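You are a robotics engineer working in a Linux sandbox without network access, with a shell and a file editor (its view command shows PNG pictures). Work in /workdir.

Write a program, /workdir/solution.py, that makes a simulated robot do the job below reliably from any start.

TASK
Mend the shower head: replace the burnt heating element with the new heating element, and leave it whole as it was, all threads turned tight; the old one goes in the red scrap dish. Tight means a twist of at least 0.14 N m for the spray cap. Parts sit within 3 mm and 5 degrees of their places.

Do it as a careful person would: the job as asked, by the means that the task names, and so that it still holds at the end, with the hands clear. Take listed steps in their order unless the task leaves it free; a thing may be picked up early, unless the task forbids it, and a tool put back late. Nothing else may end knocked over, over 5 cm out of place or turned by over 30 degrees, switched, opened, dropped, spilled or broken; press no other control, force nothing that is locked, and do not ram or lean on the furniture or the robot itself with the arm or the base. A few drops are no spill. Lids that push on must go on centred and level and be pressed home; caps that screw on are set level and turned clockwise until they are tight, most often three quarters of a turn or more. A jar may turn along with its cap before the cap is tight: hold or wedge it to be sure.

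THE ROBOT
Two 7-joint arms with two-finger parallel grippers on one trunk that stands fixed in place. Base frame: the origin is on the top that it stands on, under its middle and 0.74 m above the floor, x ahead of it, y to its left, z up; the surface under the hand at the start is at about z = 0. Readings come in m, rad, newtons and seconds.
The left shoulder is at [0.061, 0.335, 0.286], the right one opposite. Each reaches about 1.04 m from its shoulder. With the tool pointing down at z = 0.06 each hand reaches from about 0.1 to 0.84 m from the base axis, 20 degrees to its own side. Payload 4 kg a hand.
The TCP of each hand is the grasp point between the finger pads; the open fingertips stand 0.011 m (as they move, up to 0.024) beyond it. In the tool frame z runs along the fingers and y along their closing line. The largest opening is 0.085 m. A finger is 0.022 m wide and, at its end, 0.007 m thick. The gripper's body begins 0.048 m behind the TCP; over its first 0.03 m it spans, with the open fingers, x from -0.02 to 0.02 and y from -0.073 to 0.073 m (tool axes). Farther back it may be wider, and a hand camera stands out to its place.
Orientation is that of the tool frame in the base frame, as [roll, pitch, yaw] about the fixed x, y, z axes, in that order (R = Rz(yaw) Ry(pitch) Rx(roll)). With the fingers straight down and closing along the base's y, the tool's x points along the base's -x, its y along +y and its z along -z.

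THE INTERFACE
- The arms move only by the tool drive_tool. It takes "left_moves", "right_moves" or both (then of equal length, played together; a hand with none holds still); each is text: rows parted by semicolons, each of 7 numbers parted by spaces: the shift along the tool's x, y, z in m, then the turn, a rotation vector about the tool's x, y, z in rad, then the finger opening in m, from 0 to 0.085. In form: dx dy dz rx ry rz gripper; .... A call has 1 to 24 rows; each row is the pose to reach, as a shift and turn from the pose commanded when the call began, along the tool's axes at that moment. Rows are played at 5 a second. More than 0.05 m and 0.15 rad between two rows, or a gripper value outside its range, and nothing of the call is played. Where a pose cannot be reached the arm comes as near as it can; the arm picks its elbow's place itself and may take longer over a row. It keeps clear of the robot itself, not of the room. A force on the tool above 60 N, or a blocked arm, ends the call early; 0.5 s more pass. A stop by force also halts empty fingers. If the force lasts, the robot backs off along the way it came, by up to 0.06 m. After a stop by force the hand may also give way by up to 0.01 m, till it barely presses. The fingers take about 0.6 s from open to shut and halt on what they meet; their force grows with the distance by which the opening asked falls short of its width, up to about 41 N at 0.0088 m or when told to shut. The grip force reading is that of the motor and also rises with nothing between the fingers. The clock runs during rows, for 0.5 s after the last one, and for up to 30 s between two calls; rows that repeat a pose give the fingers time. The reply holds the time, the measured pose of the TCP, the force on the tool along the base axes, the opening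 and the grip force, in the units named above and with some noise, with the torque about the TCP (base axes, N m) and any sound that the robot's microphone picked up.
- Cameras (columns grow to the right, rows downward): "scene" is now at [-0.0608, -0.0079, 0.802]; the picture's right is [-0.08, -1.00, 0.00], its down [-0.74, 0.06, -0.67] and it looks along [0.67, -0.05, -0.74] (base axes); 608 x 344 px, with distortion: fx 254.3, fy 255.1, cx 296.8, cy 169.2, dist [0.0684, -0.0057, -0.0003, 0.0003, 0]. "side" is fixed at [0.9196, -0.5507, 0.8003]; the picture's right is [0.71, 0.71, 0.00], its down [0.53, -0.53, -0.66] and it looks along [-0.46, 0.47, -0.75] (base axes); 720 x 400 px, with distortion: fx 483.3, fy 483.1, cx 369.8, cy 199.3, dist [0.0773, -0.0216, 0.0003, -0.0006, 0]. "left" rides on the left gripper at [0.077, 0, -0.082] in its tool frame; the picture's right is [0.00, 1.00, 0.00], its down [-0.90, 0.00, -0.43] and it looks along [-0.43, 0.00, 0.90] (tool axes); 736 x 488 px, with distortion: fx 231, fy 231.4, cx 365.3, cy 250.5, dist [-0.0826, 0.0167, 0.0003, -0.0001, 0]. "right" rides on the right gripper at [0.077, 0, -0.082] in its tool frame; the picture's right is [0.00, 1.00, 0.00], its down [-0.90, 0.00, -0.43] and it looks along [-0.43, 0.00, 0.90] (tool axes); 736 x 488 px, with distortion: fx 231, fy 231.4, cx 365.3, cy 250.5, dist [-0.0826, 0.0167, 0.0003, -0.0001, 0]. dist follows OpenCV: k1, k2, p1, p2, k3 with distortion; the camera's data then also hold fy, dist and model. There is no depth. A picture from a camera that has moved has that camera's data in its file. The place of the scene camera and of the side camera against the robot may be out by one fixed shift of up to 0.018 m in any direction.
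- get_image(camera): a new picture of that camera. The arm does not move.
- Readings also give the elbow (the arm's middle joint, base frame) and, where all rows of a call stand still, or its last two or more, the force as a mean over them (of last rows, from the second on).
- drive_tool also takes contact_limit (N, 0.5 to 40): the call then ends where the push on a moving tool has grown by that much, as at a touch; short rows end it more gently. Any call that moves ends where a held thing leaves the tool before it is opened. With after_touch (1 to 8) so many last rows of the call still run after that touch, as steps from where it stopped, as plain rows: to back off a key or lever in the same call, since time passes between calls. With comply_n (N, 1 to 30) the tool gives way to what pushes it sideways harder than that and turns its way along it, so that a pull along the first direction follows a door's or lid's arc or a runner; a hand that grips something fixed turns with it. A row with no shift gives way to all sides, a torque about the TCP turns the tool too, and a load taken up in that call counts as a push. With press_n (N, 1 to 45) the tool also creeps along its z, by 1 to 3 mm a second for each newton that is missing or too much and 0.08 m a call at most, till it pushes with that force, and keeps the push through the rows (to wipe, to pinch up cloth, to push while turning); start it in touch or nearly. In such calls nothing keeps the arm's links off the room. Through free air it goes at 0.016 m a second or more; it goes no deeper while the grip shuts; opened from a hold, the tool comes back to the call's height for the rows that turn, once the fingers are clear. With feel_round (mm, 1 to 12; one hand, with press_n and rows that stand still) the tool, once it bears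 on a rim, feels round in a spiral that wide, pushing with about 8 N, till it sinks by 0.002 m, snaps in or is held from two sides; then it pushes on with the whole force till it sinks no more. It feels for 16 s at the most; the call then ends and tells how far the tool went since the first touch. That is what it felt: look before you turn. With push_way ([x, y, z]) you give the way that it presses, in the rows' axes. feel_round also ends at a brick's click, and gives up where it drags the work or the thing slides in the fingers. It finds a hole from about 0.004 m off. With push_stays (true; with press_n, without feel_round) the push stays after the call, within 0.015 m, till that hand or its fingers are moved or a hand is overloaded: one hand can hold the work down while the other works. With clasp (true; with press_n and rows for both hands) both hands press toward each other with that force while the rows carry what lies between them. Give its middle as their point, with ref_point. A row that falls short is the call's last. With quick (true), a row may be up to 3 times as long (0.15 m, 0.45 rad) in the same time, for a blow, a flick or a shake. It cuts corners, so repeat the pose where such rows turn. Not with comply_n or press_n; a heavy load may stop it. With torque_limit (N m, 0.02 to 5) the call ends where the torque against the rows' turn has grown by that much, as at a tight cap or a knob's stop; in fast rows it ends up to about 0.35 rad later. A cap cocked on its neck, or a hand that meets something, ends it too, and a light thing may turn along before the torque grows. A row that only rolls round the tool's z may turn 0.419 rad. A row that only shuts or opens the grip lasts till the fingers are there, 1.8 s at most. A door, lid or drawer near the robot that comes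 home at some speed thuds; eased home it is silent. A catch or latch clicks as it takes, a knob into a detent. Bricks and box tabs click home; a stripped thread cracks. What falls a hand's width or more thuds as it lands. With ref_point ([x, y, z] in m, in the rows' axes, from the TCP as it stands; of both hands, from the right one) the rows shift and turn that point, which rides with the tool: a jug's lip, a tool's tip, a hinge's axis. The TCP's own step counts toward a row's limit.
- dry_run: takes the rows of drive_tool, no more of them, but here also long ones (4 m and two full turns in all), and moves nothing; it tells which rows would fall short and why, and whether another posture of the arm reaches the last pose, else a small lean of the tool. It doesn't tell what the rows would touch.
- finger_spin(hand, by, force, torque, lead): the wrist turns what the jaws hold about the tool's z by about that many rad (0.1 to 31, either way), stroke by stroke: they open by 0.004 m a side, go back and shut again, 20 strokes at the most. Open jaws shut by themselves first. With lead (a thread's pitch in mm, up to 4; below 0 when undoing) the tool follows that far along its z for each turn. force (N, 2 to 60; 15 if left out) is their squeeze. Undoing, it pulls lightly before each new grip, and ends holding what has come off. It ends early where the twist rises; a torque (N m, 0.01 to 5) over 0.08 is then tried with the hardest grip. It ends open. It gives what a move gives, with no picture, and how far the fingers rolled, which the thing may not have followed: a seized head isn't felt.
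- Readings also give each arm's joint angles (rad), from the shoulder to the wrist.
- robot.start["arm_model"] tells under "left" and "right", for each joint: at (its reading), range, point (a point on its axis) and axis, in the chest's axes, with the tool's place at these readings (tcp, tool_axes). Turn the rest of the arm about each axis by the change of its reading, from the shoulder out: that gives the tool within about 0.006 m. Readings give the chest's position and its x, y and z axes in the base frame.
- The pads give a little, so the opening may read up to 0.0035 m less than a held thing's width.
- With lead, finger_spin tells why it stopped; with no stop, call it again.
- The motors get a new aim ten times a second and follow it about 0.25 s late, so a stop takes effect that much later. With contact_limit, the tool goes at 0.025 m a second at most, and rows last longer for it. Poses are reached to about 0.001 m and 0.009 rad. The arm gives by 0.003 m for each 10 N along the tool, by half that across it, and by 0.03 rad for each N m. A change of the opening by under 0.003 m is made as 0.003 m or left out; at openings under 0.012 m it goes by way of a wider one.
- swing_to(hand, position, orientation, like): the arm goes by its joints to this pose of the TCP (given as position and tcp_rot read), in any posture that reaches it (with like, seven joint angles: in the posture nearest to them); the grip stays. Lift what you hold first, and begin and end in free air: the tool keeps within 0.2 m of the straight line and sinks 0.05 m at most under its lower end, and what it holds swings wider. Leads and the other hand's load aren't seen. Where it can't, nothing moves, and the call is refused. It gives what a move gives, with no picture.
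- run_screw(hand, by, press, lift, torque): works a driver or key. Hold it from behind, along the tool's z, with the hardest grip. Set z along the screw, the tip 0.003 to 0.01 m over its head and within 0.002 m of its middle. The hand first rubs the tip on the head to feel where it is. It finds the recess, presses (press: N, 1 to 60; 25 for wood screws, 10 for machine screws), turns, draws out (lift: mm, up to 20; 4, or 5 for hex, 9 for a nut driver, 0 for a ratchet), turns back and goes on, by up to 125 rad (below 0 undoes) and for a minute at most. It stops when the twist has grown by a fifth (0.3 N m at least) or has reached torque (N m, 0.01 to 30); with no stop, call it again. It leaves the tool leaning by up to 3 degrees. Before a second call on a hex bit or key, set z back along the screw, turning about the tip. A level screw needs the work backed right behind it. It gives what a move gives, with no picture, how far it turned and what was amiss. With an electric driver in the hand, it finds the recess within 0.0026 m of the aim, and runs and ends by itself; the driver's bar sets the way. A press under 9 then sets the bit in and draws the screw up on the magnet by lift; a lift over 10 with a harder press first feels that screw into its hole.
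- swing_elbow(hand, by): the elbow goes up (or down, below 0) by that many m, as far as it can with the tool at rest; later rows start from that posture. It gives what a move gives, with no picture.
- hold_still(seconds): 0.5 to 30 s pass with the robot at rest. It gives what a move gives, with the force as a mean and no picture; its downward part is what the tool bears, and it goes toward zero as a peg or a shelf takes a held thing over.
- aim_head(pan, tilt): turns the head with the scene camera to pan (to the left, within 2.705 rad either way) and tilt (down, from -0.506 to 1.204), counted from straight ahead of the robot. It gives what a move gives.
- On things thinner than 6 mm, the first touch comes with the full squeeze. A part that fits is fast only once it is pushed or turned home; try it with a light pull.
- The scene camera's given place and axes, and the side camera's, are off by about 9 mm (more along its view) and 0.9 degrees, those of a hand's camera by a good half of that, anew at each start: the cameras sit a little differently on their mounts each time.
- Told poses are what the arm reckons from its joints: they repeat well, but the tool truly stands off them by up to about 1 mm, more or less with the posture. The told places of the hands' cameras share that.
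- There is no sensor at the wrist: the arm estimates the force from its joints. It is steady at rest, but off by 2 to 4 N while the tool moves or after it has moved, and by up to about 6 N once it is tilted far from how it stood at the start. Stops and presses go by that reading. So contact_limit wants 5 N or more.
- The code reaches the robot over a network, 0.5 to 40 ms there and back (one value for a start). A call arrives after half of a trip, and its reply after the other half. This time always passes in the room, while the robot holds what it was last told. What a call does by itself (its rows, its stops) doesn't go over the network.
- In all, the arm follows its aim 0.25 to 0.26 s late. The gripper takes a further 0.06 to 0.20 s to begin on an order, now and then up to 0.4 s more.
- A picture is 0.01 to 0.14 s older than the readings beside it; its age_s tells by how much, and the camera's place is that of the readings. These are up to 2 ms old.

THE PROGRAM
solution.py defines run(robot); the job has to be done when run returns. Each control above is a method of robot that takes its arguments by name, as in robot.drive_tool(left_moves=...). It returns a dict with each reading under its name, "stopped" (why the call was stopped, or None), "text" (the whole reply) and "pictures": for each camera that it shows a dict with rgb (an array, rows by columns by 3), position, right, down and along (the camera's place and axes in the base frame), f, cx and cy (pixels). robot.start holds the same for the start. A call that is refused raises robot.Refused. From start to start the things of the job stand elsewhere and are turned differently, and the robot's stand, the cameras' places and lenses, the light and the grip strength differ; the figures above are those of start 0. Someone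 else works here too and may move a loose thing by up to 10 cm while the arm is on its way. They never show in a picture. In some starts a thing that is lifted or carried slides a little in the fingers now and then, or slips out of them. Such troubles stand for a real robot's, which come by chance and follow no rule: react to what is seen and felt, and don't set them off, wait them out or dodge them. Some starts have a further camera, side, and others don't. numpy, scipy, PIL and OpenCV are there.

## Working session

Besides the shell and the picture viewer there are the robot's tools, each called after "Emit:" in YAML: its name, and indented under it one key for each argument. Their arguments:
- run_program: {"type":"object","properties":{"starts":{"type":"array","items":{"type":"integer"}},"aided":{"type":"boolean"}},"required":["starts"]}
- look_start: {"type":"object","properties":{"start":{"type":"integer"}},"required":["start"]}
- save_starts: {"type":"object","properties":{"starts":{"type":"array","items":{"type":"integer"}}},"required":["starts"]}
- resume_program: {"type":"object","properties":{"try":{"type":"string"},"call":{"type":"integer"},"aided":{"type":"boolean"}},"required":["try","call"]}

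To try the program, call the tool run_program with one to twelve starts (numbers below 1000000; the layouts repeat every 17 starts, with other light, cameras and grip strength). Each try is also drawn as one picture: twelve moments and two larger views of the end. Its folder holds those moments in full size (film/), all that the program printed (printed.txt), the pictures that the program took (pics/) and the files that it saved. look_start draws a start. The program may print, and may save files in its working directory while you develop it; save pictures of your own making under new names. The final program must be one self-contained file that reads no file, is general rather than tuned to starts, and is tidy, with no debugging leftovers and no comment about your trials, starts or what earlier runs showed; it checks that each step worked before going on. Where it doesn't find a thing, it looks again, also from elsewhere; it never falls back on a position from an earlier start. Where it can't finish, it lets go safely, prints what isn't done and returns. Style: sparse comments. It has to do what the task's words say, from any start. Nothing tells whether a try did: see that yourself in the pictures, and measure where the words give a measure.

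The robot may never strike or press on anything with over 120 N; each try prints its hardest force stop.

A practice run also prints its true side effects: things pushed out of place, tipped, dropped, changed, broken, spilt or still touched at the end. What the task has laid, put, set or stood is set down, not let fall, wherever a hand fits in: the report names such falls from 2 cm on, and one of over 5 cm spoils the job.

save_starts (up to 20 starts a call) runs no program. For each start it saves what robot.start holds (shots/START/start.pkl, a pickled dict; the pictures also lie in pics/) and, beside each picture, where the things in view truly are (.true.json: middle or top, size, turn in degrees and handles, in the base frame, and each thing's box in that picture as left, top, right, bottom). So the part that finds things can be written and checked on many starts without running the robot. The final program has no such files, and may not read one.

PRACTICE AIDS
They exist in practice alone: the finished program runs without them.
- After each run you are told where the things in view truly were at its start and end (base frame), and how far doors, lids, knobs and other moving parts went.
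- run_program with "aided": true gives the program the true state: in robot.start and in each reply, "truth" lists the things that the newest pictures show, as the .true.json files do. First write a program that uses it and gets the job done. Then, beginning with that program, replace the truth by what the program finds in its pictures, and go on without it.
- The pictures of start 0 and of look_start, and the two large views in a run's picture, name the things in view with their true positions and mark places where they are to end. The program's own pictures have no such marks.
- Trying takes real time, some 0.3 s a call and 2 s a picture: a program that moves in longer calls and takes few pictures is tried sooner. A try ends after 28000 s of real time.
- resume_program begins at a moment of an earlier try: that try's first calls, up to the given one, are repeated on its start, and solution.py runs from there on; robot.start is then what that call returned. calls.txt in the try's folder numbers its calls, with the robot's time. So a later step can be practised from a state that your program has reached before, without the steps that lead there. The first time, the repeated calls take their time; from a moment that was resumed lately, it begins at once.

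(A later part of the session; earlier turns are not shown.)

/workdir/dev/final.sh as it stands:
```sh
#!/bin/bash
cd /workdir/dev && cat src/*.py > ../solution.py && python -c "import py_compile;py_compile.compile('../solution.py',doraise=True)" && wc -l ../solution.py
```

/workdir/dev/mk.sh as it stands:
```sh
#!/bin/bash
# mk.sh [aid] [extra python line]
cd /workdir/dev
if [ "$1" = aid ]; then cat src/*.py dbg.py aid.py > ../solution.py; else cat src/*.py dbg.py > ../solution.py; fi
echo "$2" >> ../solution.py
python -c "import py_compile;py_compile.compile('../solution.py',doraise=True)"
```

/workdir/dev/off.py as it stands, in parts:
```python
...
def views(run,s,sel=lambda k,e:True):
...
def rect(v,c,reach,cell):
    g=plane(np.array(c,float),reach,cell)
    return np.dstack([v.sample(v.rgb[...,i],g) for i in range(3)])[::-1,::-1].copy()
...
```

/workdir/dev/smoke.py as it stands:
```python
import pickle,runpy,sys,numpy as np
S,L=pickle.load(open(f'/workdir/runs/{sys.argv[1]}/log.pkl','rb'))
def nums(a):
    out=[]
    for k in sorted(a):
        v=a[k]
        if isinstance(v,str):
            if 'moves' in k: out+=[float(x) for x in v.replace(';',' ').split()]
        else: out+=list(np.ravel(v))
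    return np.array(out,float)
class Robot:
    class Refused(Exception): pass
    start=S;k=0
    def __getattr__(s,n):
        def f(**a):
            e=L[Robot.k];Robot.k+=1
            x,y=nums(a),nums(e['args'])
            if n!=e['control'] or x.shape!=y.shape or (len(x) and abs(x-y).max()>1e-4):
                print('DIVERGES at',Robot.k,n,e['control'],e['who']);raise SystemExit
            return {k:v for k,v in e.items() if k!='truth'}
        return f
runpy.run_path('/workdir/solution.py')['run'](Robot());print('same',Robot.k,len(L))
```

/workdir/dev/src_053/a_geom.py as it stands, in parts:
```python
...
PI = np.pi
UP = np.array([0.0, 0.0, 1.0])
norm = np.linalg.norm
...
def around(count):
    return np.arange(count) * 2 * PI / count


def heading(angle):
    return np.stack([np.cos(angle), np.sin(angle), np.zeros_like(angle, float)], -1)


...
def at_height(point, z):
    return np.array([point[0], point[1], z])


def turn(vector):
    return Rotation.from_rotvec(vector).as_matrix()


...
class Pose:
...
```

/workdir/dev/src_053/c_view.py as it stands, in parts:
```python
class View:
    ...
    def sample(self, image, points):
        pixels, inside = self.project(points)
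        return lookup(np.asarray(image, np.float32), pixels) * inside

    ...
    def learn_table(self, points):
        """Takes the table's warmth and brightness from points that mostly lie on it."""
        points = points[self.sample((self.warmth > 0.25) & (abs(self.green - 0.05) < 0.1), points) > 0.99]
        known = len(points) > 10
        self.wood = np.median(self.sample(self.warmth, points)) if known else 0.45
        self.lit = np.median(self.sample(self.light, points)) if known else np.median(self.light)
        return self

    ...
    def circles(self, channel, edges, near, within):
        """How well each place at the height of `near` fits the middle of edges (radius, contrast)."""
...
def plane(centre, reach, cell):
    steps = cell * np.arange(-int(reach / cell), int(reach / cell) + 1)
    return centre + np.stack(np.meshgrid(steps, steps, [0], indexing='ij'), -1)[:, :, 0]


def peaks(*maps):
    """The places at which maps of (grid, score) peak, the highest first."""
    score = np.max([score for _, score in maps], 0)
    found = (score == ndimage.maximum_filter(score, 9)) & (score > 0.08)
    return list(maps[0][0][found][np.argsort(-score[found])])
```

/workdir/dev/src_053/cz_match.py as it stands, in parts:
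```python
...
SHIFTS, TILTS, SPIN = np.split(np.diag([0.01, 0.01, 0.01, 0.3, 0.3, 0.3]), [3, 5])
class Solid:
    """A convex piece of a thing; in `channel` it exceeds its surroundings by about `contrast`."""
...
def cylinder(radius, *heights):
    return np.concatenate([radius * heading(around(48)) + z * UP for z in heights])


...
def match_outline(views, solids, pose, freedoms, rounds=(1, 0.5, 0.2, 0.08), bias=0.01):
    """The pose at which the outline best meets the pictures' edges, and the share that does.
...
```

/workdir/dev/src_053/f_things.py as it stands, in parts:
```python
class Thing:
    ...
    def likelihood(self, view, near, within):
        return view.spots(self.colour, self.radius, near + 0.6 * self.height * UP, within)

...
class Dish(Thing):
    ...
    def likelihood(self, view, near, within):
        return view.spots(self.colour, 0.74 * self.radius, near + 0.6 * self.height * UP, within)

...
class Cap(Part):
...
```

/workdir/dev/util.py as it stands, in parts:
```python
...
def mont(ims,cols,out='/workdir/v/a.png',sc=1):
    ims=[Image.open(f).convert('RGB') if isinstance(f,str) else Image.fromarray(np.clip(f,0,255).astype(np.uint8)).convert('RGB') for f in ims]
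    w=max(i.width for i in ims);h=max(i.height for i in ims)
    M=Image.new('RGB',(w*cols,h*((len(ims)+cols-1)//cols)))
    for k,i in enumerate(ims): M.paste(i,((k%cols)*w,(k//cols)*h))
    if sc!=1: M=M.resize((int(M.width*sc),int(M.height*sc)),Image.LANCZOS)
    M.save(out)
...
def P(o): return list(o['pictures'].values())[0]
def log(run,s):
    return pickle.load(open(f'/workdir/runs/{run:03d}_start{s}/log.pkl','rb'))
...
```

```bash
cd /workdir/dev && cat > ends.py <<'E'
from util import *
import sys
ims=[]
for d in sorted(glob.glob('/workdir/runs/%03d_*'%int(sys.argv[1]))):
    f=sorted(glob.glob(d+'/film/*.png'))
    for g in (f[0],f[-1]):
        a=cv2.resize(np.array(Image.open(g).convert('RGB')),(288,180),interpolation=cv2.INTER_AREA)
        cv2.putText(a,d[-3:],(2,14),0,.5,(255,255,0),1);ims.append(a)
mont(ims,6)
E
python ends.py 53
```

```text
(no output)
```

View /workdir/v/a.png

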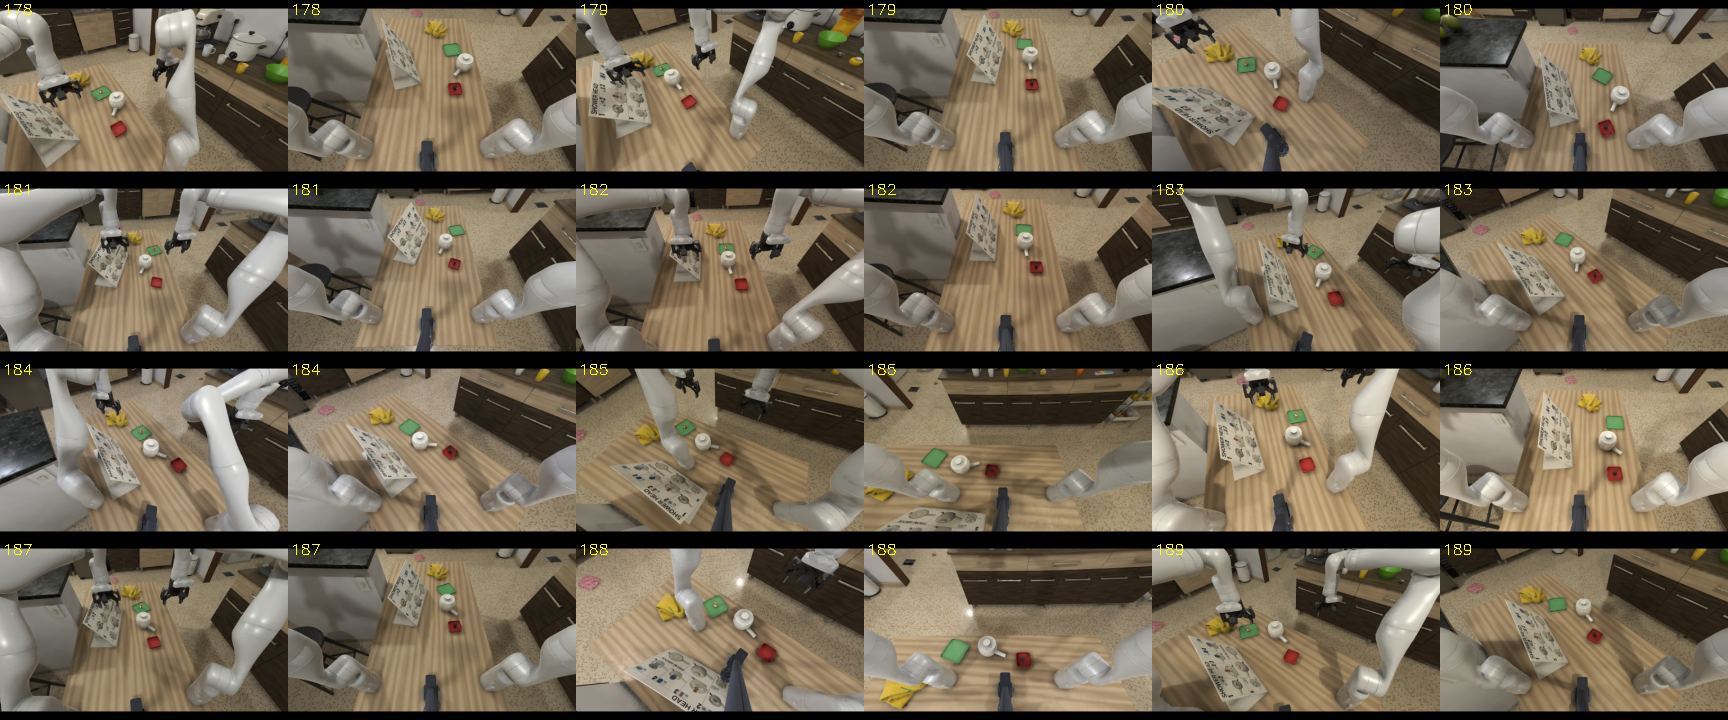

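```bash
cd /workdir/dev && cat > ends.py <<'E'
from util import *
import sys
ims=[]
for d in sorted(glob.glob('/workdir/runs/%03d_*'%int(sys.argv[1]))):
    f=sorted(glob.glob(d+'/film/*.png'))
    e=next(g for g in f if int(g.split('_')[-1][:-5])>=33)
    a,b=(np.array(Image.open(g).convert('L'))[20:380] for g in (e,f[-1]))
    a=cv2.resize(np.dstack([a,b,b]),(320,180),interpolation=cv2.INTER_AREA)
    cv2.putText(a,d[-3:],(2,14),0,.5,(255,255,0),1);ims.append(a)
for s in sys.argv[2:]:
    a=np.array(Image.open('/workdir/runs/%03d_start%s/film.png'%(int(sys.argv[1]),s)).convert('RGB'))[600:]
    ims+=[cv2.resize(x,(320,180),interpolation=cv2.INTER_AREA) for x in (a[:,:640],a[:,640:])]
mont(ims,4)
E
python ends.py 53 185 188
```

```text
(no output)
```

View /workdir/v/a.png

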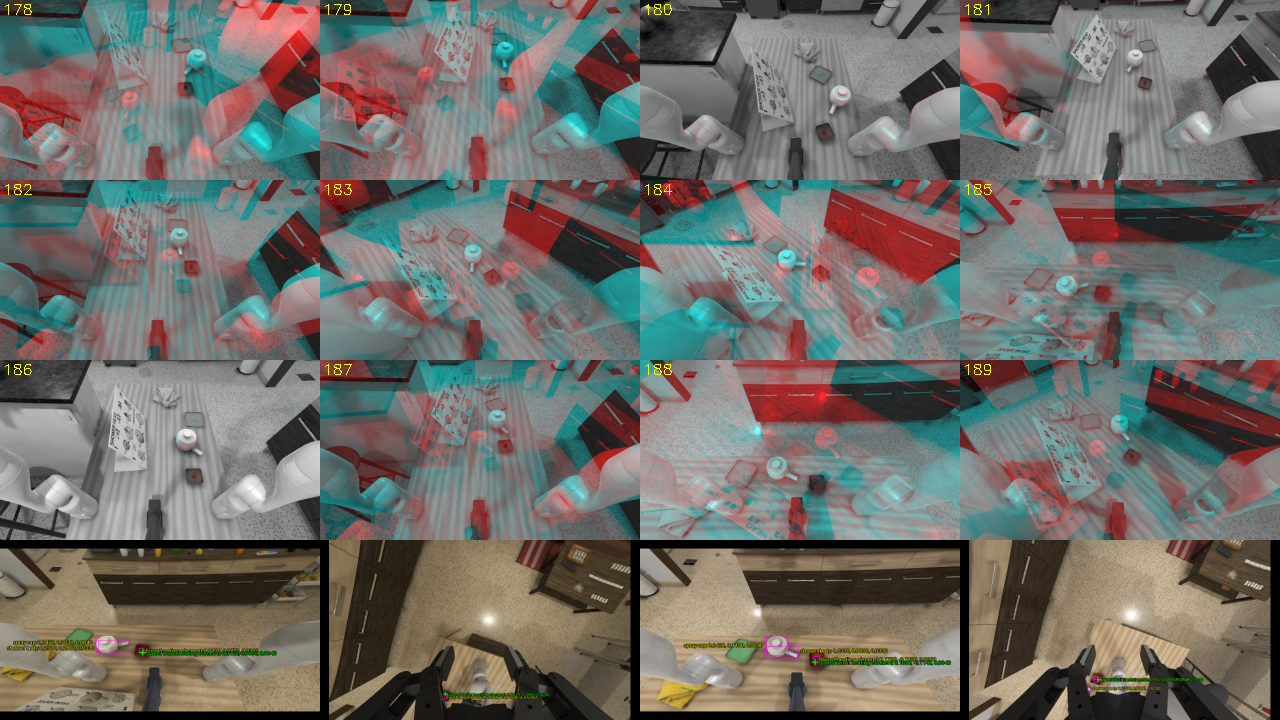

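```bash
cd /workdir/dev && sed -i 's/>=33/>=45/' ends.py && python ends.py 53; ls ../runs/053_start188/pics | head -30 | tr '\n' ' '; ls ../runs/053_start188/pics | wc -l
```

```text
000_left.json 000_left.png 000_right.json 000_right.png 000_scene.json 000_scene.png 000_side.json 000_side.png 017_left.json 017_left.png 019_left.json 019_left.png 022_right.json 022_right.png 024_right.json 024_right.png 026_scene.json 026_scene.png 028_scene.json 028_scene.png 030_scene.json 030_scene.png 035_left.json 035_left.png 038_left.json 038_left.png 046_right.json 046_right.png 050_right.json 050_right.png 136
```

View /workdir/v/a.png

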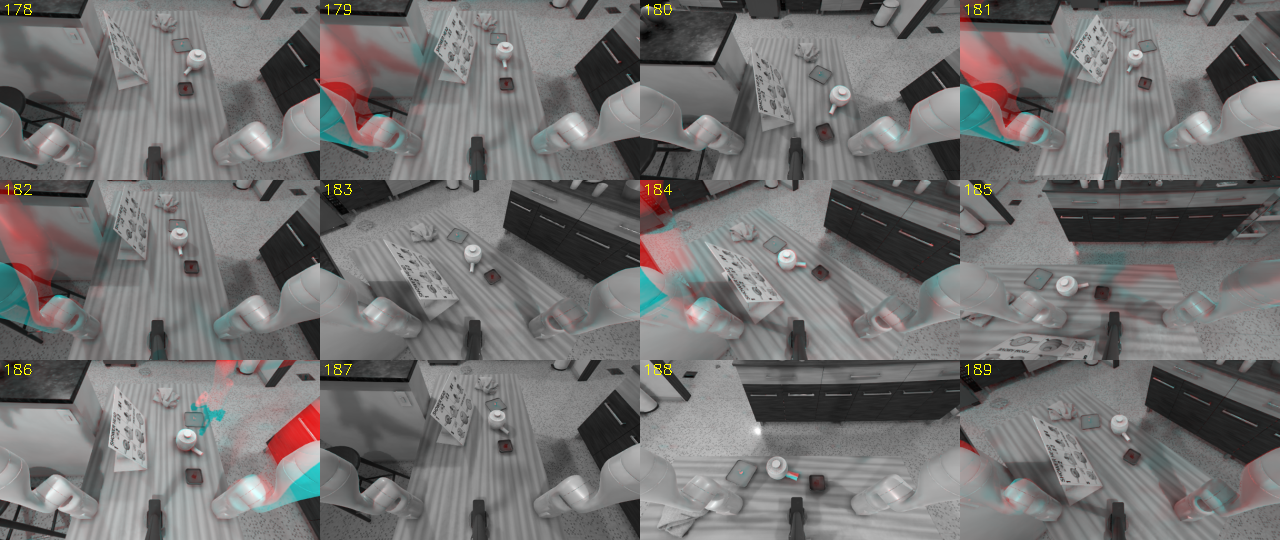

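```bash
cd /workdir/dev && cat > t44.py <<'E'
from util import *
import sys
T=[];D=[]
for d in sorted(glob.glob('/workdir/runs/*/log.pkl')):
    n=d.split('/')[3]
    if int(n[:3]) not in map(int,sys.argv[1:]): continue
    S,L=pickle.load(open(d,'rb'))
    E=[(k,e) for k,e in enumerate(L) if 'tighten' in e['who'] and 'twist' in e['who']]
    if not E: continue
    h=[k for k in E[0][1]['args'] if 'moves' in k][0][:-6]
    free=L[min(E[-1][0]+9,len(L)-1)][h+'_wrist_torque'][2]
    T.append((round(abs(E[-1][1][h+'_wrist_torque'][2]-free),2),n[-3:]))
    seen={}
    for e in L[:E[0][0]]:
        t={x['name']:x for x in e.get('truth',[])}
        if 'shower body' in t:
            b=t['shower body'];key=[k for k in b if 'yaw' in k or 'turn' in k][0];y=np.radians(b[key]);ax=np.array(b['centre'])+.0227*np.array([np.cos(y),np.sin(y),0])
            for m in ('baffle disc','heating chamber','new heating element'):
                if m in t: seen[m]=(np.linalg.norm((t[m]['centre']-ax)[:2])*1000,t[m]['centre'][2]*1000,(t[m][key]-b[key]+180)%360-180)
    D.append(np.ravel([seen[m] for m in sorted(seen)]))
print(len(T),sorted(T)[:6],max(T));D=np.array(D);print(sorted(seen));print(D.min(0).round(1));print(D.max(0).round(1));print((abs(D[:,2::3])>5).sum(0))
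E
python t44.py 48 49 50
```

```text
34 [(0.27, '153'), (0.34, '149'), (0.36, '150'), (0.36, '161'), (0.38, '140'), (0.42, '160')] (0.76, '138')
['baffle disc', 'heating chamber', 'new heating element']
[   0.3   92.    -4.     0.2   65.    -3.     0.2   58.  -180. ]
[ 1.3 92.   5.   1.2 65.   7.   1.  58.   1. ]
[0 2 3]
```

```bash
cd /workdir/dev; ./mk.sh x ""
```

```text
(no output)
```

Emit:
run_program:
  starts: [190,191,192,193,194,195,196,197,198,199,200,201]
  aided: true

```text
start 190: the program ran to its end; ended at 824 s after 479 calls; force stops 0; side effects: none; picture: runs/054_start190/film.png
truly, at the start (base frame, m): shower body middle [0.534, -0.041, 0.033], turned 24.0 degrees; new heating element middle [0.663, 0.177, 0.026], turned 49.0 degrees; spray cap middle [0.555, -0.032, 0.084], turned 24.0 degrees; shower scrap top [0.375, -0.134, 0.004], turned 45.0 degrees; shower leaflet middle [0.32, 0.283, 0.133], turned 39.0 degrees; small green tray middle [0.663, 0.177, 0.006], turned 49.0 degrees; red scrap dish middle [0.375, -0.134, 0.013], turned 45.0 degrees
truly, at the end (base frame, m): shower body middle [0.535, -0.041, 0.033], turned 23.0 degrees; new heating element middle [0.556, -0.032, 0.058], turned 23.0 degrees; spray cap middle [0.556, -0.032, 0.084], turned 26.0 degrees; burnt heating element middle [0.377, -0.133, 0.026], turned 22.0 degrees; shower scrap top [0.375, -0.134, 0.004], turned 45.0 degrees
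truly, parts that move: syrup box flap turns from 0 (shut) to 150 (open) degrees: 4 at the start, 4 to 4 on the way, 4 at the end
   > 357 unload/bear_down/order stopped in row 3 (right hand): the held thing left the tool; the commanded pose is now the measured one
The new element is in, the shower head is shut tight and the burnt element is in the dish.
cpu 117

start 191: the program ran to its end; ended at 761 s after 481 calls; force stops 0; side effects: none; picture: runs/054_start191/film.png
truly, at the start (base frame, m): shower body middle [0.611, -0.252, 0.033], turned -39.0 degrees; new heating element middle [0.872, -0.235, 0.026], turned 29.0 degrees; spray cap middle [0.629, -0.266, 0.084], turned -39.0 degrees; shower scrap top [0.428, -0.21, 0.004], turned 8.0 degrees; shower leaflet middle [0.672, 0.142, 0.133], turned -8.0 degrees; red scrap dish middle [0.428, -0.21, 0.013], turned 8.0 degrees
truly, at the end (base frame, m): shower body middle [0.612, -0.251, 0.033], turned -39.0 degrees; new heating element middle [0.629, -0.265, 0.058], turned -40.0 degrees; spray cap middle [0.629, -0.265, 0.084], turned -42.0 degrees; burnt heating element middle [0.43, -0.208, 0.026], turned 45.0 degrees; shower scrap top [0.428, -0.21, 0.004], turned 8.0 degrees
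truly, parts that move: kitchen light switch slides from 0 (shut) to 4 (open) mm: -0 at the start, -0 to -0 on the way, -0 at the end
   > 153 go/swing/order stopped (right hand): the held thing left the tool; the commanded pose is now the measured one
  T@153 park/set_down/go/swing/order
Trouble: the baffle disc slipped out.
  locate 165 baffle disc [ 0.3594 -0.0749  0.0008] [ 0.0132 -0.0068  0.9999] 0.54
   > 367 unload/bear_down/order stopped in row 4 (right hand): the held thing left the tool; the commanded pose is now the measured one
The new element is in, the shower head is shut tight and the burnt element is in the dish.
cpu 59

start 192: the program ran to its end; ended at 721 s after 468 calls; force stops 0; side effects: none; picture: runs/054_start192/film.png
truly, at the start (base frame, m): shower body middle [0.539, -0.006, 0.033], turned 37.0 degrees; new heating element middle [0.694, 0.209, 0.026], turned 47.0 degrees; spray cap middle [0.557, 0.008, 0.084], turned 37.0 degrees; shower scrap top [0.354, -0.084, 0.004], turned 54.0 degrees; shower leaflet middle [0.328, 0.284, 0.133], turned 46.0 degrees; red scrap dish middle [0.354, -0.084, 0.013], turned 54.0 degrees; small green tray middle [0.694, 0.209, 0.006], turned 47.0 degrees
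truly, at the end (base frame, m): shower body middle [0.54, -0.007, 0.033], turned 36.0 degrees; new heating element middle [0.558, 0.007, 0.058], turned 36.0 degrees; spray cap middle [0.558, 0.007, 0.084], turned 34.0 degrees; burnt heating element middle [0.357, -0.081, 0.026], turned 22.0 degrees; shower scrap top [0.354, -0.084, 0.004], turned 54.0 degrees
truly, parts that move: syrup box flap turns from 0 (shut) to 150 (open) degrees: 4 at the start, 4 to 4 on the way, 4 at the end; kitchen light switch slides from 0 (shut) to 4 (open) mm: -0 at the start, -0 to -0 on the way, -0 at the end
   > 311 unload/bear_down/order stopped in row 3 (left hand): the held thing left the tool; the commanded pose is now the measured one
   > 356 go/swing/order stopped (left hand): the held thing left the tool; the commanded pose is now the measured one
  T@356 insert/approach/go/swing/order
Trouble: the spray cap slipped out.
  locate 372 spray cap [ 0.6472  0.0297 -0.0001] [ 0.0021 -0.0074  1.    ] 1.86
The new element is in, the shower head is shut tight and the burnt element is in the dish.
cpu 92

start 193: the program ran to its end; ended at 711 s after 444 calls; force stops 0; side effects: none; picture: runs/054_start193/film.png
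truly, at the start (base frame, m): shower body middle [0.639, -0.153, 0.033], turned -9.0 degrees; new heating element middle [0.88, -0.184, 0.026], turned 11.0 degrees; spray cap middle [0.661, -0.156, 0.084], turned -9.0 degrees; shower scrap top [0.446, -0.186, 0.004], turned -6.0 degrees; shower leaflet middle [0.682, 0.169, 0.133], turned 8.0 degrees; red scrap dish middle [0.446, -0.186, 0.013], turned -6.0 degrees
truly, at the end (base frame, m): shower body middle [0.639, -0.153, 0.033], turned -8.0 degrees; new heating element middle [0.661, -0.156, 0.058], turned -8.0 degrees; spray cap middle [0.661, -0.156, 0.084], turned -7.0 degrees; burnt heating element middle [0.448, -0.187, 0.026], turned -23.0 degrees; shower scrap top [0.446, -0.186, 0.004], turned -6.0 degrees
truly, parts that move: kitchen light switch slides from 0 (shut) to 4 (open) mm: -0 at the start, -0 to -0 on the way, -0 at the end
The new element is in, the shower head is shut tight and the burnt element is in the dish.
cpu 62

start 194: the program ran to its end; ended at 783 s after 481 calls; force stops 0; side effects: none; picture: runs/054_start194/film.png
truly, at the start (base frame, m): shower body middle [0.325, 0.27, 0.033], turned 123.0 degrees; new heating element middle [0.203, 0.498, 0.026], turned 64.0 degrees; spray cap middle [0.312, 0.289, 0.084], turned 123.0 degrees; shower scrap top [0.207, 0.074, 0.004], turned 93.0 degrees; red scrap dish middle [0.207, 0.074, 0.013], turned 93.0 degrees; small green tray middle [0.203, 0.498, 0.006], turned 64.0 degrees
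truly, at the end (base frame, m): shower body middle [0.321, 0.269, 0.033], turned 113.0 degrees; new heating element middle [0.312, 0.289, 0.058], turned 114.0 degrees; spray cap middle [0.312, 0.289, 0.084], turned 111.0 degrees; burnt heating element middle [0.209, 0.075, 0.026], turned 45.0 degrees; shower scrap top [0.207, 0.074, 0.004], turned 93.0 degrees
   > 359 go/swing/order stopped (left hand): the held thing left the tool; the commanded pose is now the measured one
  T@359 insert/approach/go/swing/order
Trouble: the spray cap slipped out.
  locate 376 spray cap [0.3721 0.5649 0.    ] [-0.0048  0.002   1.    ] 1.88
   > 387 go/swing/order stopped (left hand): the held thing left the tool; the commanded pose is now the measured one
  T@387 insert/approach/go/swing/order
Trouble: the spray cap slipped out.
  locate 403 spray cap [ 0.3786  0.4967 -0.    ] [-0.0044  0.0028  1.    ] 1.9
The new element is in, the shower head is shut tight and the burnt element is in the dish.
cpu 158

start 195: the program ran to its end; ended at 875 s after 287 calls; force stops 0; side effects: none; picture: runs/054_start195/film.png
truly, at the start (base frame, m): shower body middle [0.617, -0.266, 0.033], turned -40.0 degrees; new heating element middle [0.829, -0.216, 0.026], turned 9.0 degrees; spray cap middle [0.634, -0.281, 0.084], turned -40.0 degrees; shower scrap top [0.426, -0.194, 0.004], turned 4.0 degrees; shower leaflet middle [0.654, 0.193, 0.133], turned 18.0 degrees; red scrap dish middle [0.426, -0.194, 0.013], turned 4.0 degrees
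truly, at the end (base frame, m): 
truly, parts that move: kitchen light switch slides from 0 (shut) to 4 (open) mm: -0 at the start, -0 to -0 on the way, -0 at the end
   > 130 go/swing/order stopped (right hand): the held thing left the tool; the commanded pose is now the measured one
  T@130 park/set_down/go/swing/order
Trouble: the spray cap slipped out.
  locate 142 spray cap [ 0.4677 -0.3289  0.0315] [-0.2301 -0.0687  0.9707] 0.32
  locate 150 spray cap [ 0.5895 -0.2795  0.1688] [-0.7714 -0.2829  0.5701] 0.0
  locate 157 spray cap [ 0.4067 -0.2539  0.1279] [0.3091 0.2736 0.9108] 0.28
  locate 165 spray cap [ 0.7849  0.2052 -0.0071] [-0.8554  0.2951  0.4257] 0.56
  T@166 recover/take/approach/choose
Trouble: the right hand has no room to get there.
  locate 181 spray cap [ 0.8526  0.188  -0.0009] [-0.7534  0.1894  0.6297] 0.82
  T@182 recover/take/approach/choose
Trouble: the right hand has no room to get there.
  locate 194 spray cap [0.4795 0.2822 0.0404] [-0.     -0.3677  0.9299] 0.34
  locate 204 spray cap [0.8309 0.1624 0.0111] [-0.4882  0.4199  0.7651] 0.68
  T@205 recover/take/approach/choose
Trouble: the right hand has no room to get there.
  locate 220 spray cap [0.8539 0.1834 0.0005] [-0.7645  0.2601  0.5898] 0.8
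  T@221 recover/take/approach/choose
Trouble: the right hand has no room to get there.
  locate 234 spray cap [ 0.8461  0.257  -0.058 ] [ 0.2591 -0.8241  0.5038] 1.2
  T@235 recover/take/approach/choose
Trouble: the right hand has no room to get there.
  T@243 recover/search/locate/inspect/choose
  locate 258 spray cap [0.4056 0.3531 0.0917] [-0.0426 -0.7887  0.6133] 0.32
  T@258 recover/search/locate/inspect/choose
  locate 269 spray cap [ 0.4339 -0.4029  0.0641] [0.7874 0.5105 0.3456] 0.36
  locate 282 spray cap [ 0.7213  0.1792 -0.0752] [-0.3861 -0.1158  0.9152] 0.4
  T@283 let_go/recover/take/approach/choose
Stopped because the right hand has no room to get there. Not done: take out the spray cap; take out the baffle disc; take out the heating chamber; take out the burnt element; put in the new element; put in the heating chamber; put in the baffle disc; put in the spray cap; put the shower head back; clear the hands
cpu 711

start 196: the program ran to its end; ended at 709 s after 439 calls; force stops 0; side effects: none; picture: runs/054_start196/film.png
truly, at the start (base frame, m): shower body middle [0.663, -0.21, 0.033], turned 1.0 degrees; new heating element middle [0.879, -0.189, 0.026], turned -7.0 degrees; spray cap middle [0.685, -0.21, 0.084], turned 1.0 degrees; shower scrap top [0.427, -0.2, 0.004], turned 3.0 degrees; shower leaflet middle [0.661, 0.126, 0.133], turned -10.0 degrees; red scrap dish middle [0.427, -0.2, 0.013], turned 3.0 degrees
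truly, at the end (base frame, m): shower body middle [0.662, -0.21, 0.033], turned 0.0 degrees; new heating element middle [0.684, -0.21, 0.058], turned 1.0 degrees; spray cap middle [0.684, -0.21, 0.084], turned 0.0 degrees; burnt heating element middle [0.428, -0.198, 0.026], turned 45.0 degrees; shower scrap top [0.427, -0.2, 0.004], turned 3.0 degrees
truly, parts that move: kitchen light switch slides from 0 (shut) to 4 (open) mm: -0 at the start, -0 to -0 on the way, -0 at the end
The new element is in, the shower head is shut tight and the burnt element is in the dish.
cpu 56

start 197: the program ran to its end; ended at 614 s after 404 calls; force stops 0; side effects: none; picture: runs/054_start197/film.png
truly, at the start (base frame, m): shower body middle [0.319, -0.266, 0.033], turned -30.0 degrees; new heating element middle [0.558, -0.183, 0.026], turned -34.0 degrees; spray cap middle [0.338, -0.278, 0.084], turned -30.0 degrees; shower scrap top [0.124, -0.164, 0.004], turned 18.0 degrees; shower leaflet middle [0.356, 0.159, 0.133], turned 16.0 degrees; small green tray middle [0.558, -0.183, 0.006], turned -34.0 degrees
truly, at the end (base frame, m): shower body middle [0.321, -0.269, 0.033], turned -32.0 degrees; new heating element middle [0.34, -0.281, 0.058], turned -32.0 degrees; spray cap middle [0.34, -0.281, 0.084], turned -35.0 degrees; burnt heating element middle [0.125, -0.162, 0.026], turned 67.0 degrees; shower scrap top [0.124, -0.163, 0.004], turned 18.0 degrees; guava middle [0.511, 0.737, 0.395], turned -90.0 degrees
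truly, parts that move: kitchen light switch slides from 0 (shut) to 4 (open) mm: -0 at the start, -0 to -0 on the way, -0 at the end
The new element is in, the shower head is shut tight and the burnt element is in the dish.
cpu 31

start 198: the program ran to its end; ended at 666 s after 428 calls; force stops 0; side effects: none; picture: runs/054_start198/film.png
truly, at the start (base frame, m): shower body middle [0.636, -0.15, 0.033], turned -29.0 degrees; new heating element middle [0.855, -0.295, 0.026], turned 15.0 degrees; spray cap middle [0.656, -0.161, 0.084], turned -29.0 degrees; shower scrap top [0.442, -0.223, 0.004], turned -21.0 degrees; shower leaflet middle [0.669, 0.139, 0.133], turned -17.0 degrees; red scrap dish middle [0.442, -0.223, 0.013], turned -21.0 degrees
truly, at the end (base frame, m): shower body middle [0.636, -0.15, 0.033], turned -29.0 degrees; new heating element middle [0.656, -0.162, 0.058], turned -29.0 degrees; spray cap middle [0.656, -0.162, 0.084], turned -24.0 degrees; burnt heating element middle [0.444, -0.224, 0.026], turned -45.0 degrees; shower scrap top [0.442, -0.223, 0.004], turned -21.0 degrees
truly, parts that move: kitchen light switch slides from 0 (shut) to 4 (open) mm: -0 at the start, -0 to -0 on the way, -0 at the end
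The new element is in, the shower head is shut tight and the burnt element is in the dish.
cpu 64

start 199: the program ran to its end; ended at 677 s after 460 calls; force stops 0; side effects: none; picture: runs/054_start199/film.png
truly, at the start (base frame, m): shower body middle [0.616, -0.154, 0.033], turned 5.0 degrees; new heating element middle [0.816, -0.163, 0.026], turned -4.0 degrees; spray cap middle [0.639, -0.153, 0.084], turned 5.0 degrees; shower scrap top [0.422, -0.22, 0.004], turned -1.0 degrees; shower leaflet middle [0.695, 0.164, 0.133], turned -2.0 degrees; red scrap dish middle [0.422, -0.22, 0.013], turned -1.0 degrees
truly, at the end (base frame, m): shower body middle [0.618, -0.159, 0.033], turned 16.0 degrees; new heating element middle [0.64, -0.153, 0.058], turned 16.0 degrees; spray cap middle [0.64, -0.153, 0.084], turned 12.0 degrees; burnt heating element middle [0.423, -0.221, 0.026], turned -22.0 degrees; shower scrap top [0.422, -0.22, 0.004], turned -1.0 degrees
truly, parts that move: kitchen light switch slides from 0 (shut) to 4 (open) mm: -0 at the start, -0 to -0 on the way, -0 at the end
The new element is in, the shower head is shut tight and the burnt element is in the dish.
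cpu 62

start 200: the program ran to its end; ended at 624 s after 416 calls; force stops 0; side effects: none; picture: runs/054_start200/film.png
truly, at the start (base frame, m): shower body middle [0.497, 0.022, 0.033], turned -4.0 degrees; new heating element middle [0.751, 0.151, 0.026], turned 65.0 degrees; spray cap middle [0.52, 0.02, 0.084], turned -4.0 degrees; shower scrap top [0.363, -0.109, 0.004], turned 33.0 degrees; shower leaflet middle [0.313, 0.304, 0.133], turned 39.0 degrees; red scrap dish middle [0.363, -0.109, 0.013], turned 33.0 degrees
truly, at the end (base frame, m): shower body middle [0.496, 0.022, 0.033], turned -4.0 degrees; new heating element middle [0.519, 0.021, 0.058], turned -4.0 degrees; spray cap middle [0.519, 0.021, 0.084], turned -19.0 degrees; burnt heating element middle [0.365, -0.11, 0.026], turned -23.0 degrees; shower scrap top [0.363, -0.109, 0.004], turned 33.0 degrees
truly, parts that move: syrup box flap turns from 0 (shut) to 150 (open) degrees: 4 at the start, 4 to 4 on the way, 4 at the end
The new element is in, the shower head is shut tight and the burnt element is in the dish.
cpu 29

start 201: the program ran to its end; ended at 602 s after 402 calls; force stops 0; side effects: none; picture: runs/054_start201/film.png
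truly, at the start (base frame, m): shower body middle [0.463, 0.042, 0.033], turned 75.0 degrees; new heating element middle [0.65, 0.172, 0.026], turned 50.0 degrees; spray cap middle [0.469, 0.063, 0.084], turned 75.0 degrees; shower scrap top [0.389, -0.146, 0.004], turned 41.0 degrees; shower leaflet middle [0.3, 0.291, 0.133], turned 40.0 degrees; red scrap dish middle [0.389, -0.146, 0.013], turned 41.0 degrees; small green tray middle [0.65, 0.172, 0.006], turned 50.0 degrees
truly, at the end (base frame, m): shower body middle [0.467, 0.039, 0.033], turned 66.0 degrees; new heating element middle [0.476, 0.06, 0.058], turned 66.0 degrees; spray cap middle [0.476, 0.06, 0.084], turned 64.0 degrees; burnt heating element middle [0.39, -0.145, 0.026], turned 67.0 degrees; shower scrap top [0.389, -0.146, 0.004], turned 41.0 degrees
truly, parts that move: syrup box flap turns from 0 (shut) to 150 (open) degrees: 4 at the start, 4 to 4 on the way, 4 at the end
The new element is in, the shower head is shut tight and the burnt element is in the dish.
cpu 26
```

```bash
cd /workdir/dev && cat > t45.py <<'E'
from util import *
S,L=log(54,195);last=None
for k in range(122,len(L)+1):
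    e=L[k-1];t=[{a:b for a,b in x.items() if a not in('name','box','size')} for x in e['truth'] if x['name']=='spray cap']
    if k<134 or (t and str(t)!=last): print(k,round(e['time_s'],1),e['who'][-3:],np.round(e['right_position'],3),str(t)[:130],[l for l in e['text'].split('\n') if 'heard' in l])
    if t: last=str(t)
ks=[k for k in range(130,150) if L[k-1]['pictures']][:4];print(ks)
mont([P(L[k-1])['rgb'] for k in ks],2,sc=.8)
E
python t45.py | head -24; python t44.py 54 | head -1
```

```text
122 211.2 ['settle', 'move', 'order'] [ 0.557 -0.284  0.122] [{'centre': [0.558, -0.283, 0.087], 'yaw': -14.0, 'tilt': 0, 'foot_top_z': [0.059, 0.115]}] []
123 211.9 ['settle', 'move', 'order'] [ 0.558 -0.283  0.122] [{'centre': [0.558, -0.283, 0.087], 'yaw': -14.0, 'tilt': 0, 'foot_top_z': [0.059, 0.115]}] []
124 212.7 ['settle', 'move', 'order'] [ 0.557 -0.284  0.122] [{'centre': [0.558, -0.283, 0.087], 'yaw': -14.0, 'tilt': 0, 'foot_top_z': [0.059, 0.115]}] []
125 213.4 ['settle', 'move', 'order'] [ 0.557 -0.284  0.122] [{'centre': [0.558, -0.283, 0.087], 'yaw': -14.0, 'tilt': 0, 'foot_top_z': [0.059, 0.115]}] []
126 215.2 ['close_on', 'grip', 'order'] [ 0.557 -0.284  0.122] [{'centre': [0.558, -0.283, 0.087], 'yaw': -14.0, 'tilt': 0, 'foot_top_z': [0.059, 0.115]}] []
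127 223.4 ['screw', 'twist', 'order'] [ 0.56  -0.284  0.123] [{'centre': [0.56, -0.282, 0.089], 'yaw': -109.0, 'tilt': 0, 'foot_top_z': [0.061, 0.117]}] []
128 223.4 ['watch_body', 'look', 'look'] [ 0.56  -0.284  0.123] [{'centre': [0.56, -0.282, 0.089], 'yaw': -109.0, 'tilt': 0, 'foot_top_z': [0.061, 0.117]}] []
129 225.6 ['unscrew', 'move', 'order'] [ 0.559 -0.284  0.18 ] [{'centre': [0.559, -0.283, 0.145], 'yaw': -109.0, 'tilt': 0, 'foot_top_z': [0.117, 0.174]}] []
130 228.9 ['go', 'swing', 'order'] [ 0.551 -0.24   0.203] [{'centre': [0.536, -0.137, 0.034], 'yaw': 126.0, 'tilt': 161, 'foot_top_z': [-0.02, 0.088]}] []
131 230.0 ['withdraw', 'grip', 'order'] [ 0.551 -0.241  0.202] [{'centre': [0.546, -0.143, 0.028], 'yaw': 107.0, 'tilt': 180, 'foot_top_z': [0.0, 0.056]}] []
132 230.9 ['withdraw', 'grip', 'order'] [ 0.551 -0.241  0.202] [] []
133 237.8 ['go', 'swing', 'order'] [ 0.486 -0.251  0.28 ] [] []
[134, 136, 139, 142]
11 [(0.3, '197'), (0.36, '196'), (0.37, '190'), (0.44, '200'), (0.48, '194'), (0.49, '201')] (0.72, '198')
```

View /workdir/v/a.png

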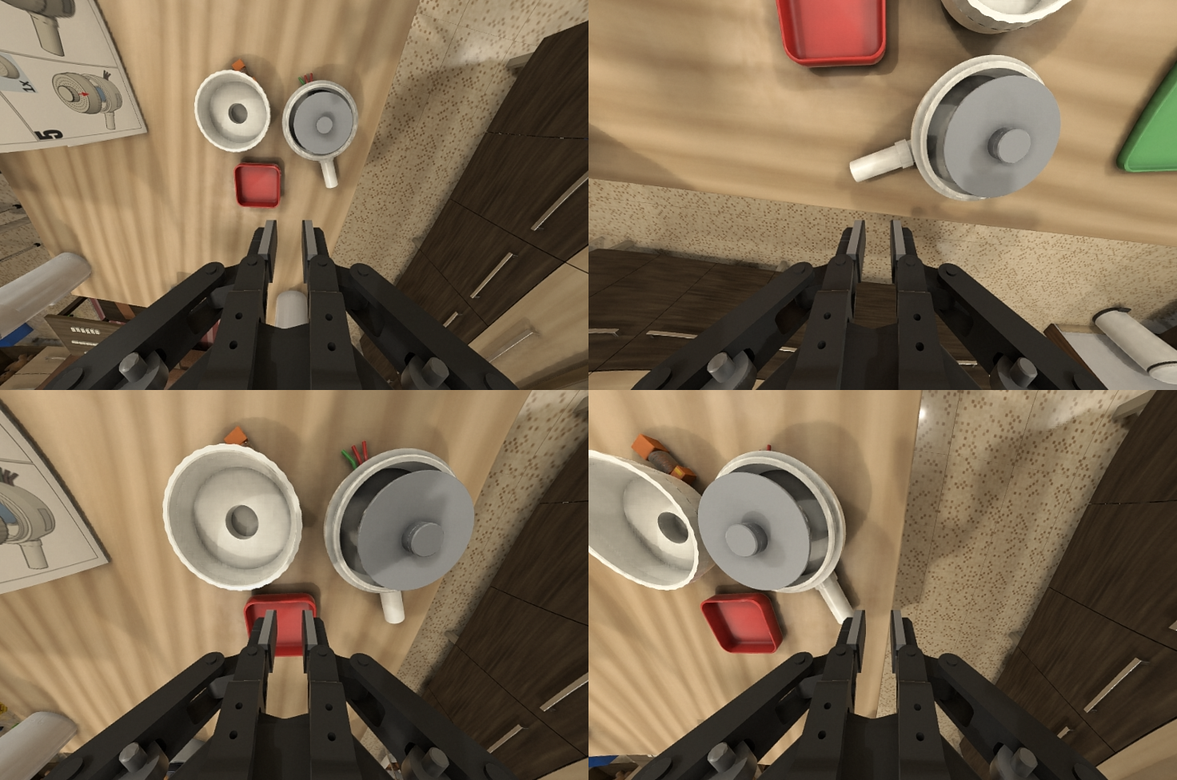

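```bash
cd /workdir/dev; cat > t46.py <<'E'
from off import *
V={v.k:v for v in views(54,195,lambda j,e:130<j<=240)}
for v in V.values(): v.learn_table(plane(at_height(v.e['right_position'],0),.2,.02))
c=Cap();print(list(V));print(np.round(peaks(c.likelihood(V[134],np.array([.551,-.24,0]),.35))[:4],3))
flip=turn([PI,0,0])
for look in (('warmth',-.2),):
  sol=[Solid(s.points,*look) for s in c.solids]
  for k in (142,150,157,165,181,194,204,234):
    vs=[v for j,v in V.items() if j<=k][-3:]
    e=vs[-1].e;R=Rotation.from_euler('xyz',e['right_tcp_rot']).as_matrix();near=at_height(np.array(e['right_position'])+R@[.06,-.09,.06],0)
    maps=[v.circles('warmth',[(.06,-1)],near+.056*UP,.1) for v in vs]
    pl=peaks((maps[0][0],sum(m[1] for m in maps)))[:1]
    for q in pl+[at_height(near,.056)]:
        p,s=match_outline(vs,sol,Pose(q,flip),2*SHIFTS[:2]);print(k,near.round(2),q.round(3),p.position.round(4),round(s,2))
E
python t46.py
```

```text
[134, 136, 139, 142, 144, 147, 150, 153, 155, 157, 160, 162, 165, 173, 176, 178, 181, 188, 190, 192, 194, 197, 200, 204, 212, 215, 217, 220, 227, 229, 231, 234]
[[ 0.558 -0.292  0.034]
 [ 0.544 -0.135  0.034]
 [ 0.596  0.068  0.034]]
142 [ 0.56 -0.28  0.  ] [ 0.557 -0.284  0.056] [ 0.5565 -0.2839  0.056 ] 0.19
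142 [ 0.56 -0.28  0.  ] [ 0.56  -0.284  0.056] [ 0.5566 -0.2838  0.056 ] 0.19
150 [ 0.55 -0.29  0.  ] [ 0.557 -0.283  0.056] [ 0.5565 -0.2837  0.056 ] 0.21
150 [ 0.55 -0.29  0.  ] [ 0.553 -0.292  0.056] [ 0.5566 -0.2836  0.056 ] 0.21
157 [ 0.55 -0.14  0.  ] [ 0.546 -0.145  0.056] [ 0.5465 -0.1435  0.056 ] 0.24
157 [ 0.55 -0.14  0.  ] [ 0.546 -0.136  0.056] [ 0.5467 -0.1434  0.056 ] 0.24
165 [0.59 0.07 0.  ] [0.518 0.105 0.056] [0.5197 0.1065 0.056 ] 0.05
165 [0.59 0.07 0.  ] [0.59  0.067 0.056] [0.5899 0.0555 0.056 ] 0.02
181 [0.7  0.16 0.  ] [0.746 0.17  0.056] [0.7441 0.1741 0.056 ] 0.02
181 [0.7  0.16 0.  ] [0.695 0.161 0.056] [0.6868 0.1677 0.056 ] 0.03
194 [0.69 0.16 0.  ] [0.758 0.175 0.056] [0.7551 0.1775 0.056 ] 0.03
194 [0.69 0.16 0.  ] [0.688 0.16  0.056] [0.6822 0.1662 0.056 ] 0.03
204 [0.78 0.2  0.  ] [0.81  0.212 0.056] [0.8106 0.2144 0.056 ] 0.03
204 [0.78 0.2  0.  ] [0.784 0.197 0.056] [0.7797 0.2044 0.056 ] 0.02
234 [0.69 0.16 0.  ] [0.757 0.173 0.056] [0.7543 0.1771 0.056 ] 0.03
234 [0.69 0.16 0.  ] [0.689 0.162 0.056] [0.6807 0.1666 0.056 ] 0.03
```

```bash
cd /workdir/dev && cat > t47.py <<'E'
from off import *
V={v.k:v for v in views(54,195,lambda j,e:130<j<=165)}
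flip=turn([PI,0,0]);c=np.array([.5465,-.1435,.056])
vs=[V[k] for k in (153,155,157)]
rr=np.arange(.050,.065,.001)
for ch in('light','warmth'): print(ch,np.round([np.mean([v.sample(getattr(v,ch),c+r*heading(around(90))).mean() for v in vs]) for r in rr],2))
best=max((np.mean([(v.sample(v.light,at_height(c,z)+(r+.001)*heading(around(40)))-v.sample(v.light,at_height(c,z)+(r-.001)*heading(around(40)))).mean() for v in vs]),z,r) for z in np.arange(0,.04,.001) for r in np.arange(.008,.02,.0005));print(best)
for sol in ([Solid(cylinder(.06,0),'warmth',-.12,flat=True)],[Solid(cylinder(.06,0),'light',.1,flat=True),Solid(cylinder(.0555,0),'light',-.1,flat=True)],[Solid(cylinder(best[2],.056-best[1]),'light',-.2,flat=True)]):
  print([(k,round(match_outline([v for j,v in V.items() if j<=k][-3:],sol,Pose(np.array(q),flip),2*SHIFTS[:2])[1],2).item()) for k,q in ((142,[.56,-.284,.056]),(150,[.553,-.292,.056]),(157,[.546,-.136,.056]),(165,[.59,.067,.056]))])
mont([rect(v,c,.08,.0005) for v in vs],3)
E
python t47.py
```

```text
light [5.04 5.04 5.05 5.08 5.14 5.23 5.32 5.37 5.38 5.33 5.17 4.93 4.79 4.67 4.51]
warmth [0.18 0.18 0.18 0.17 0.17 0.15 0.13 0.12 0.12 0.16 0.25 0.34 0.39 0.43 0.45]
(np.float32(0.42236304), np.float64(0.022), np.float64(0.016500000000000008))
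[(142, 0.2800000011920929), (150, 0.25999999046325684), (157, 0.3100000023841858), (165, 0.019999999552965164)]
[(142, 0.20000000298023224), (150, 0.1899999976158142), (157, 0.38999998569488525), (165, 0.05999999865889549)]
[(142, 0.07999999821186066), (150, 0.07999999821186066), (157, 0.6499999761581421), (165, 0.10000000149011612)]
```

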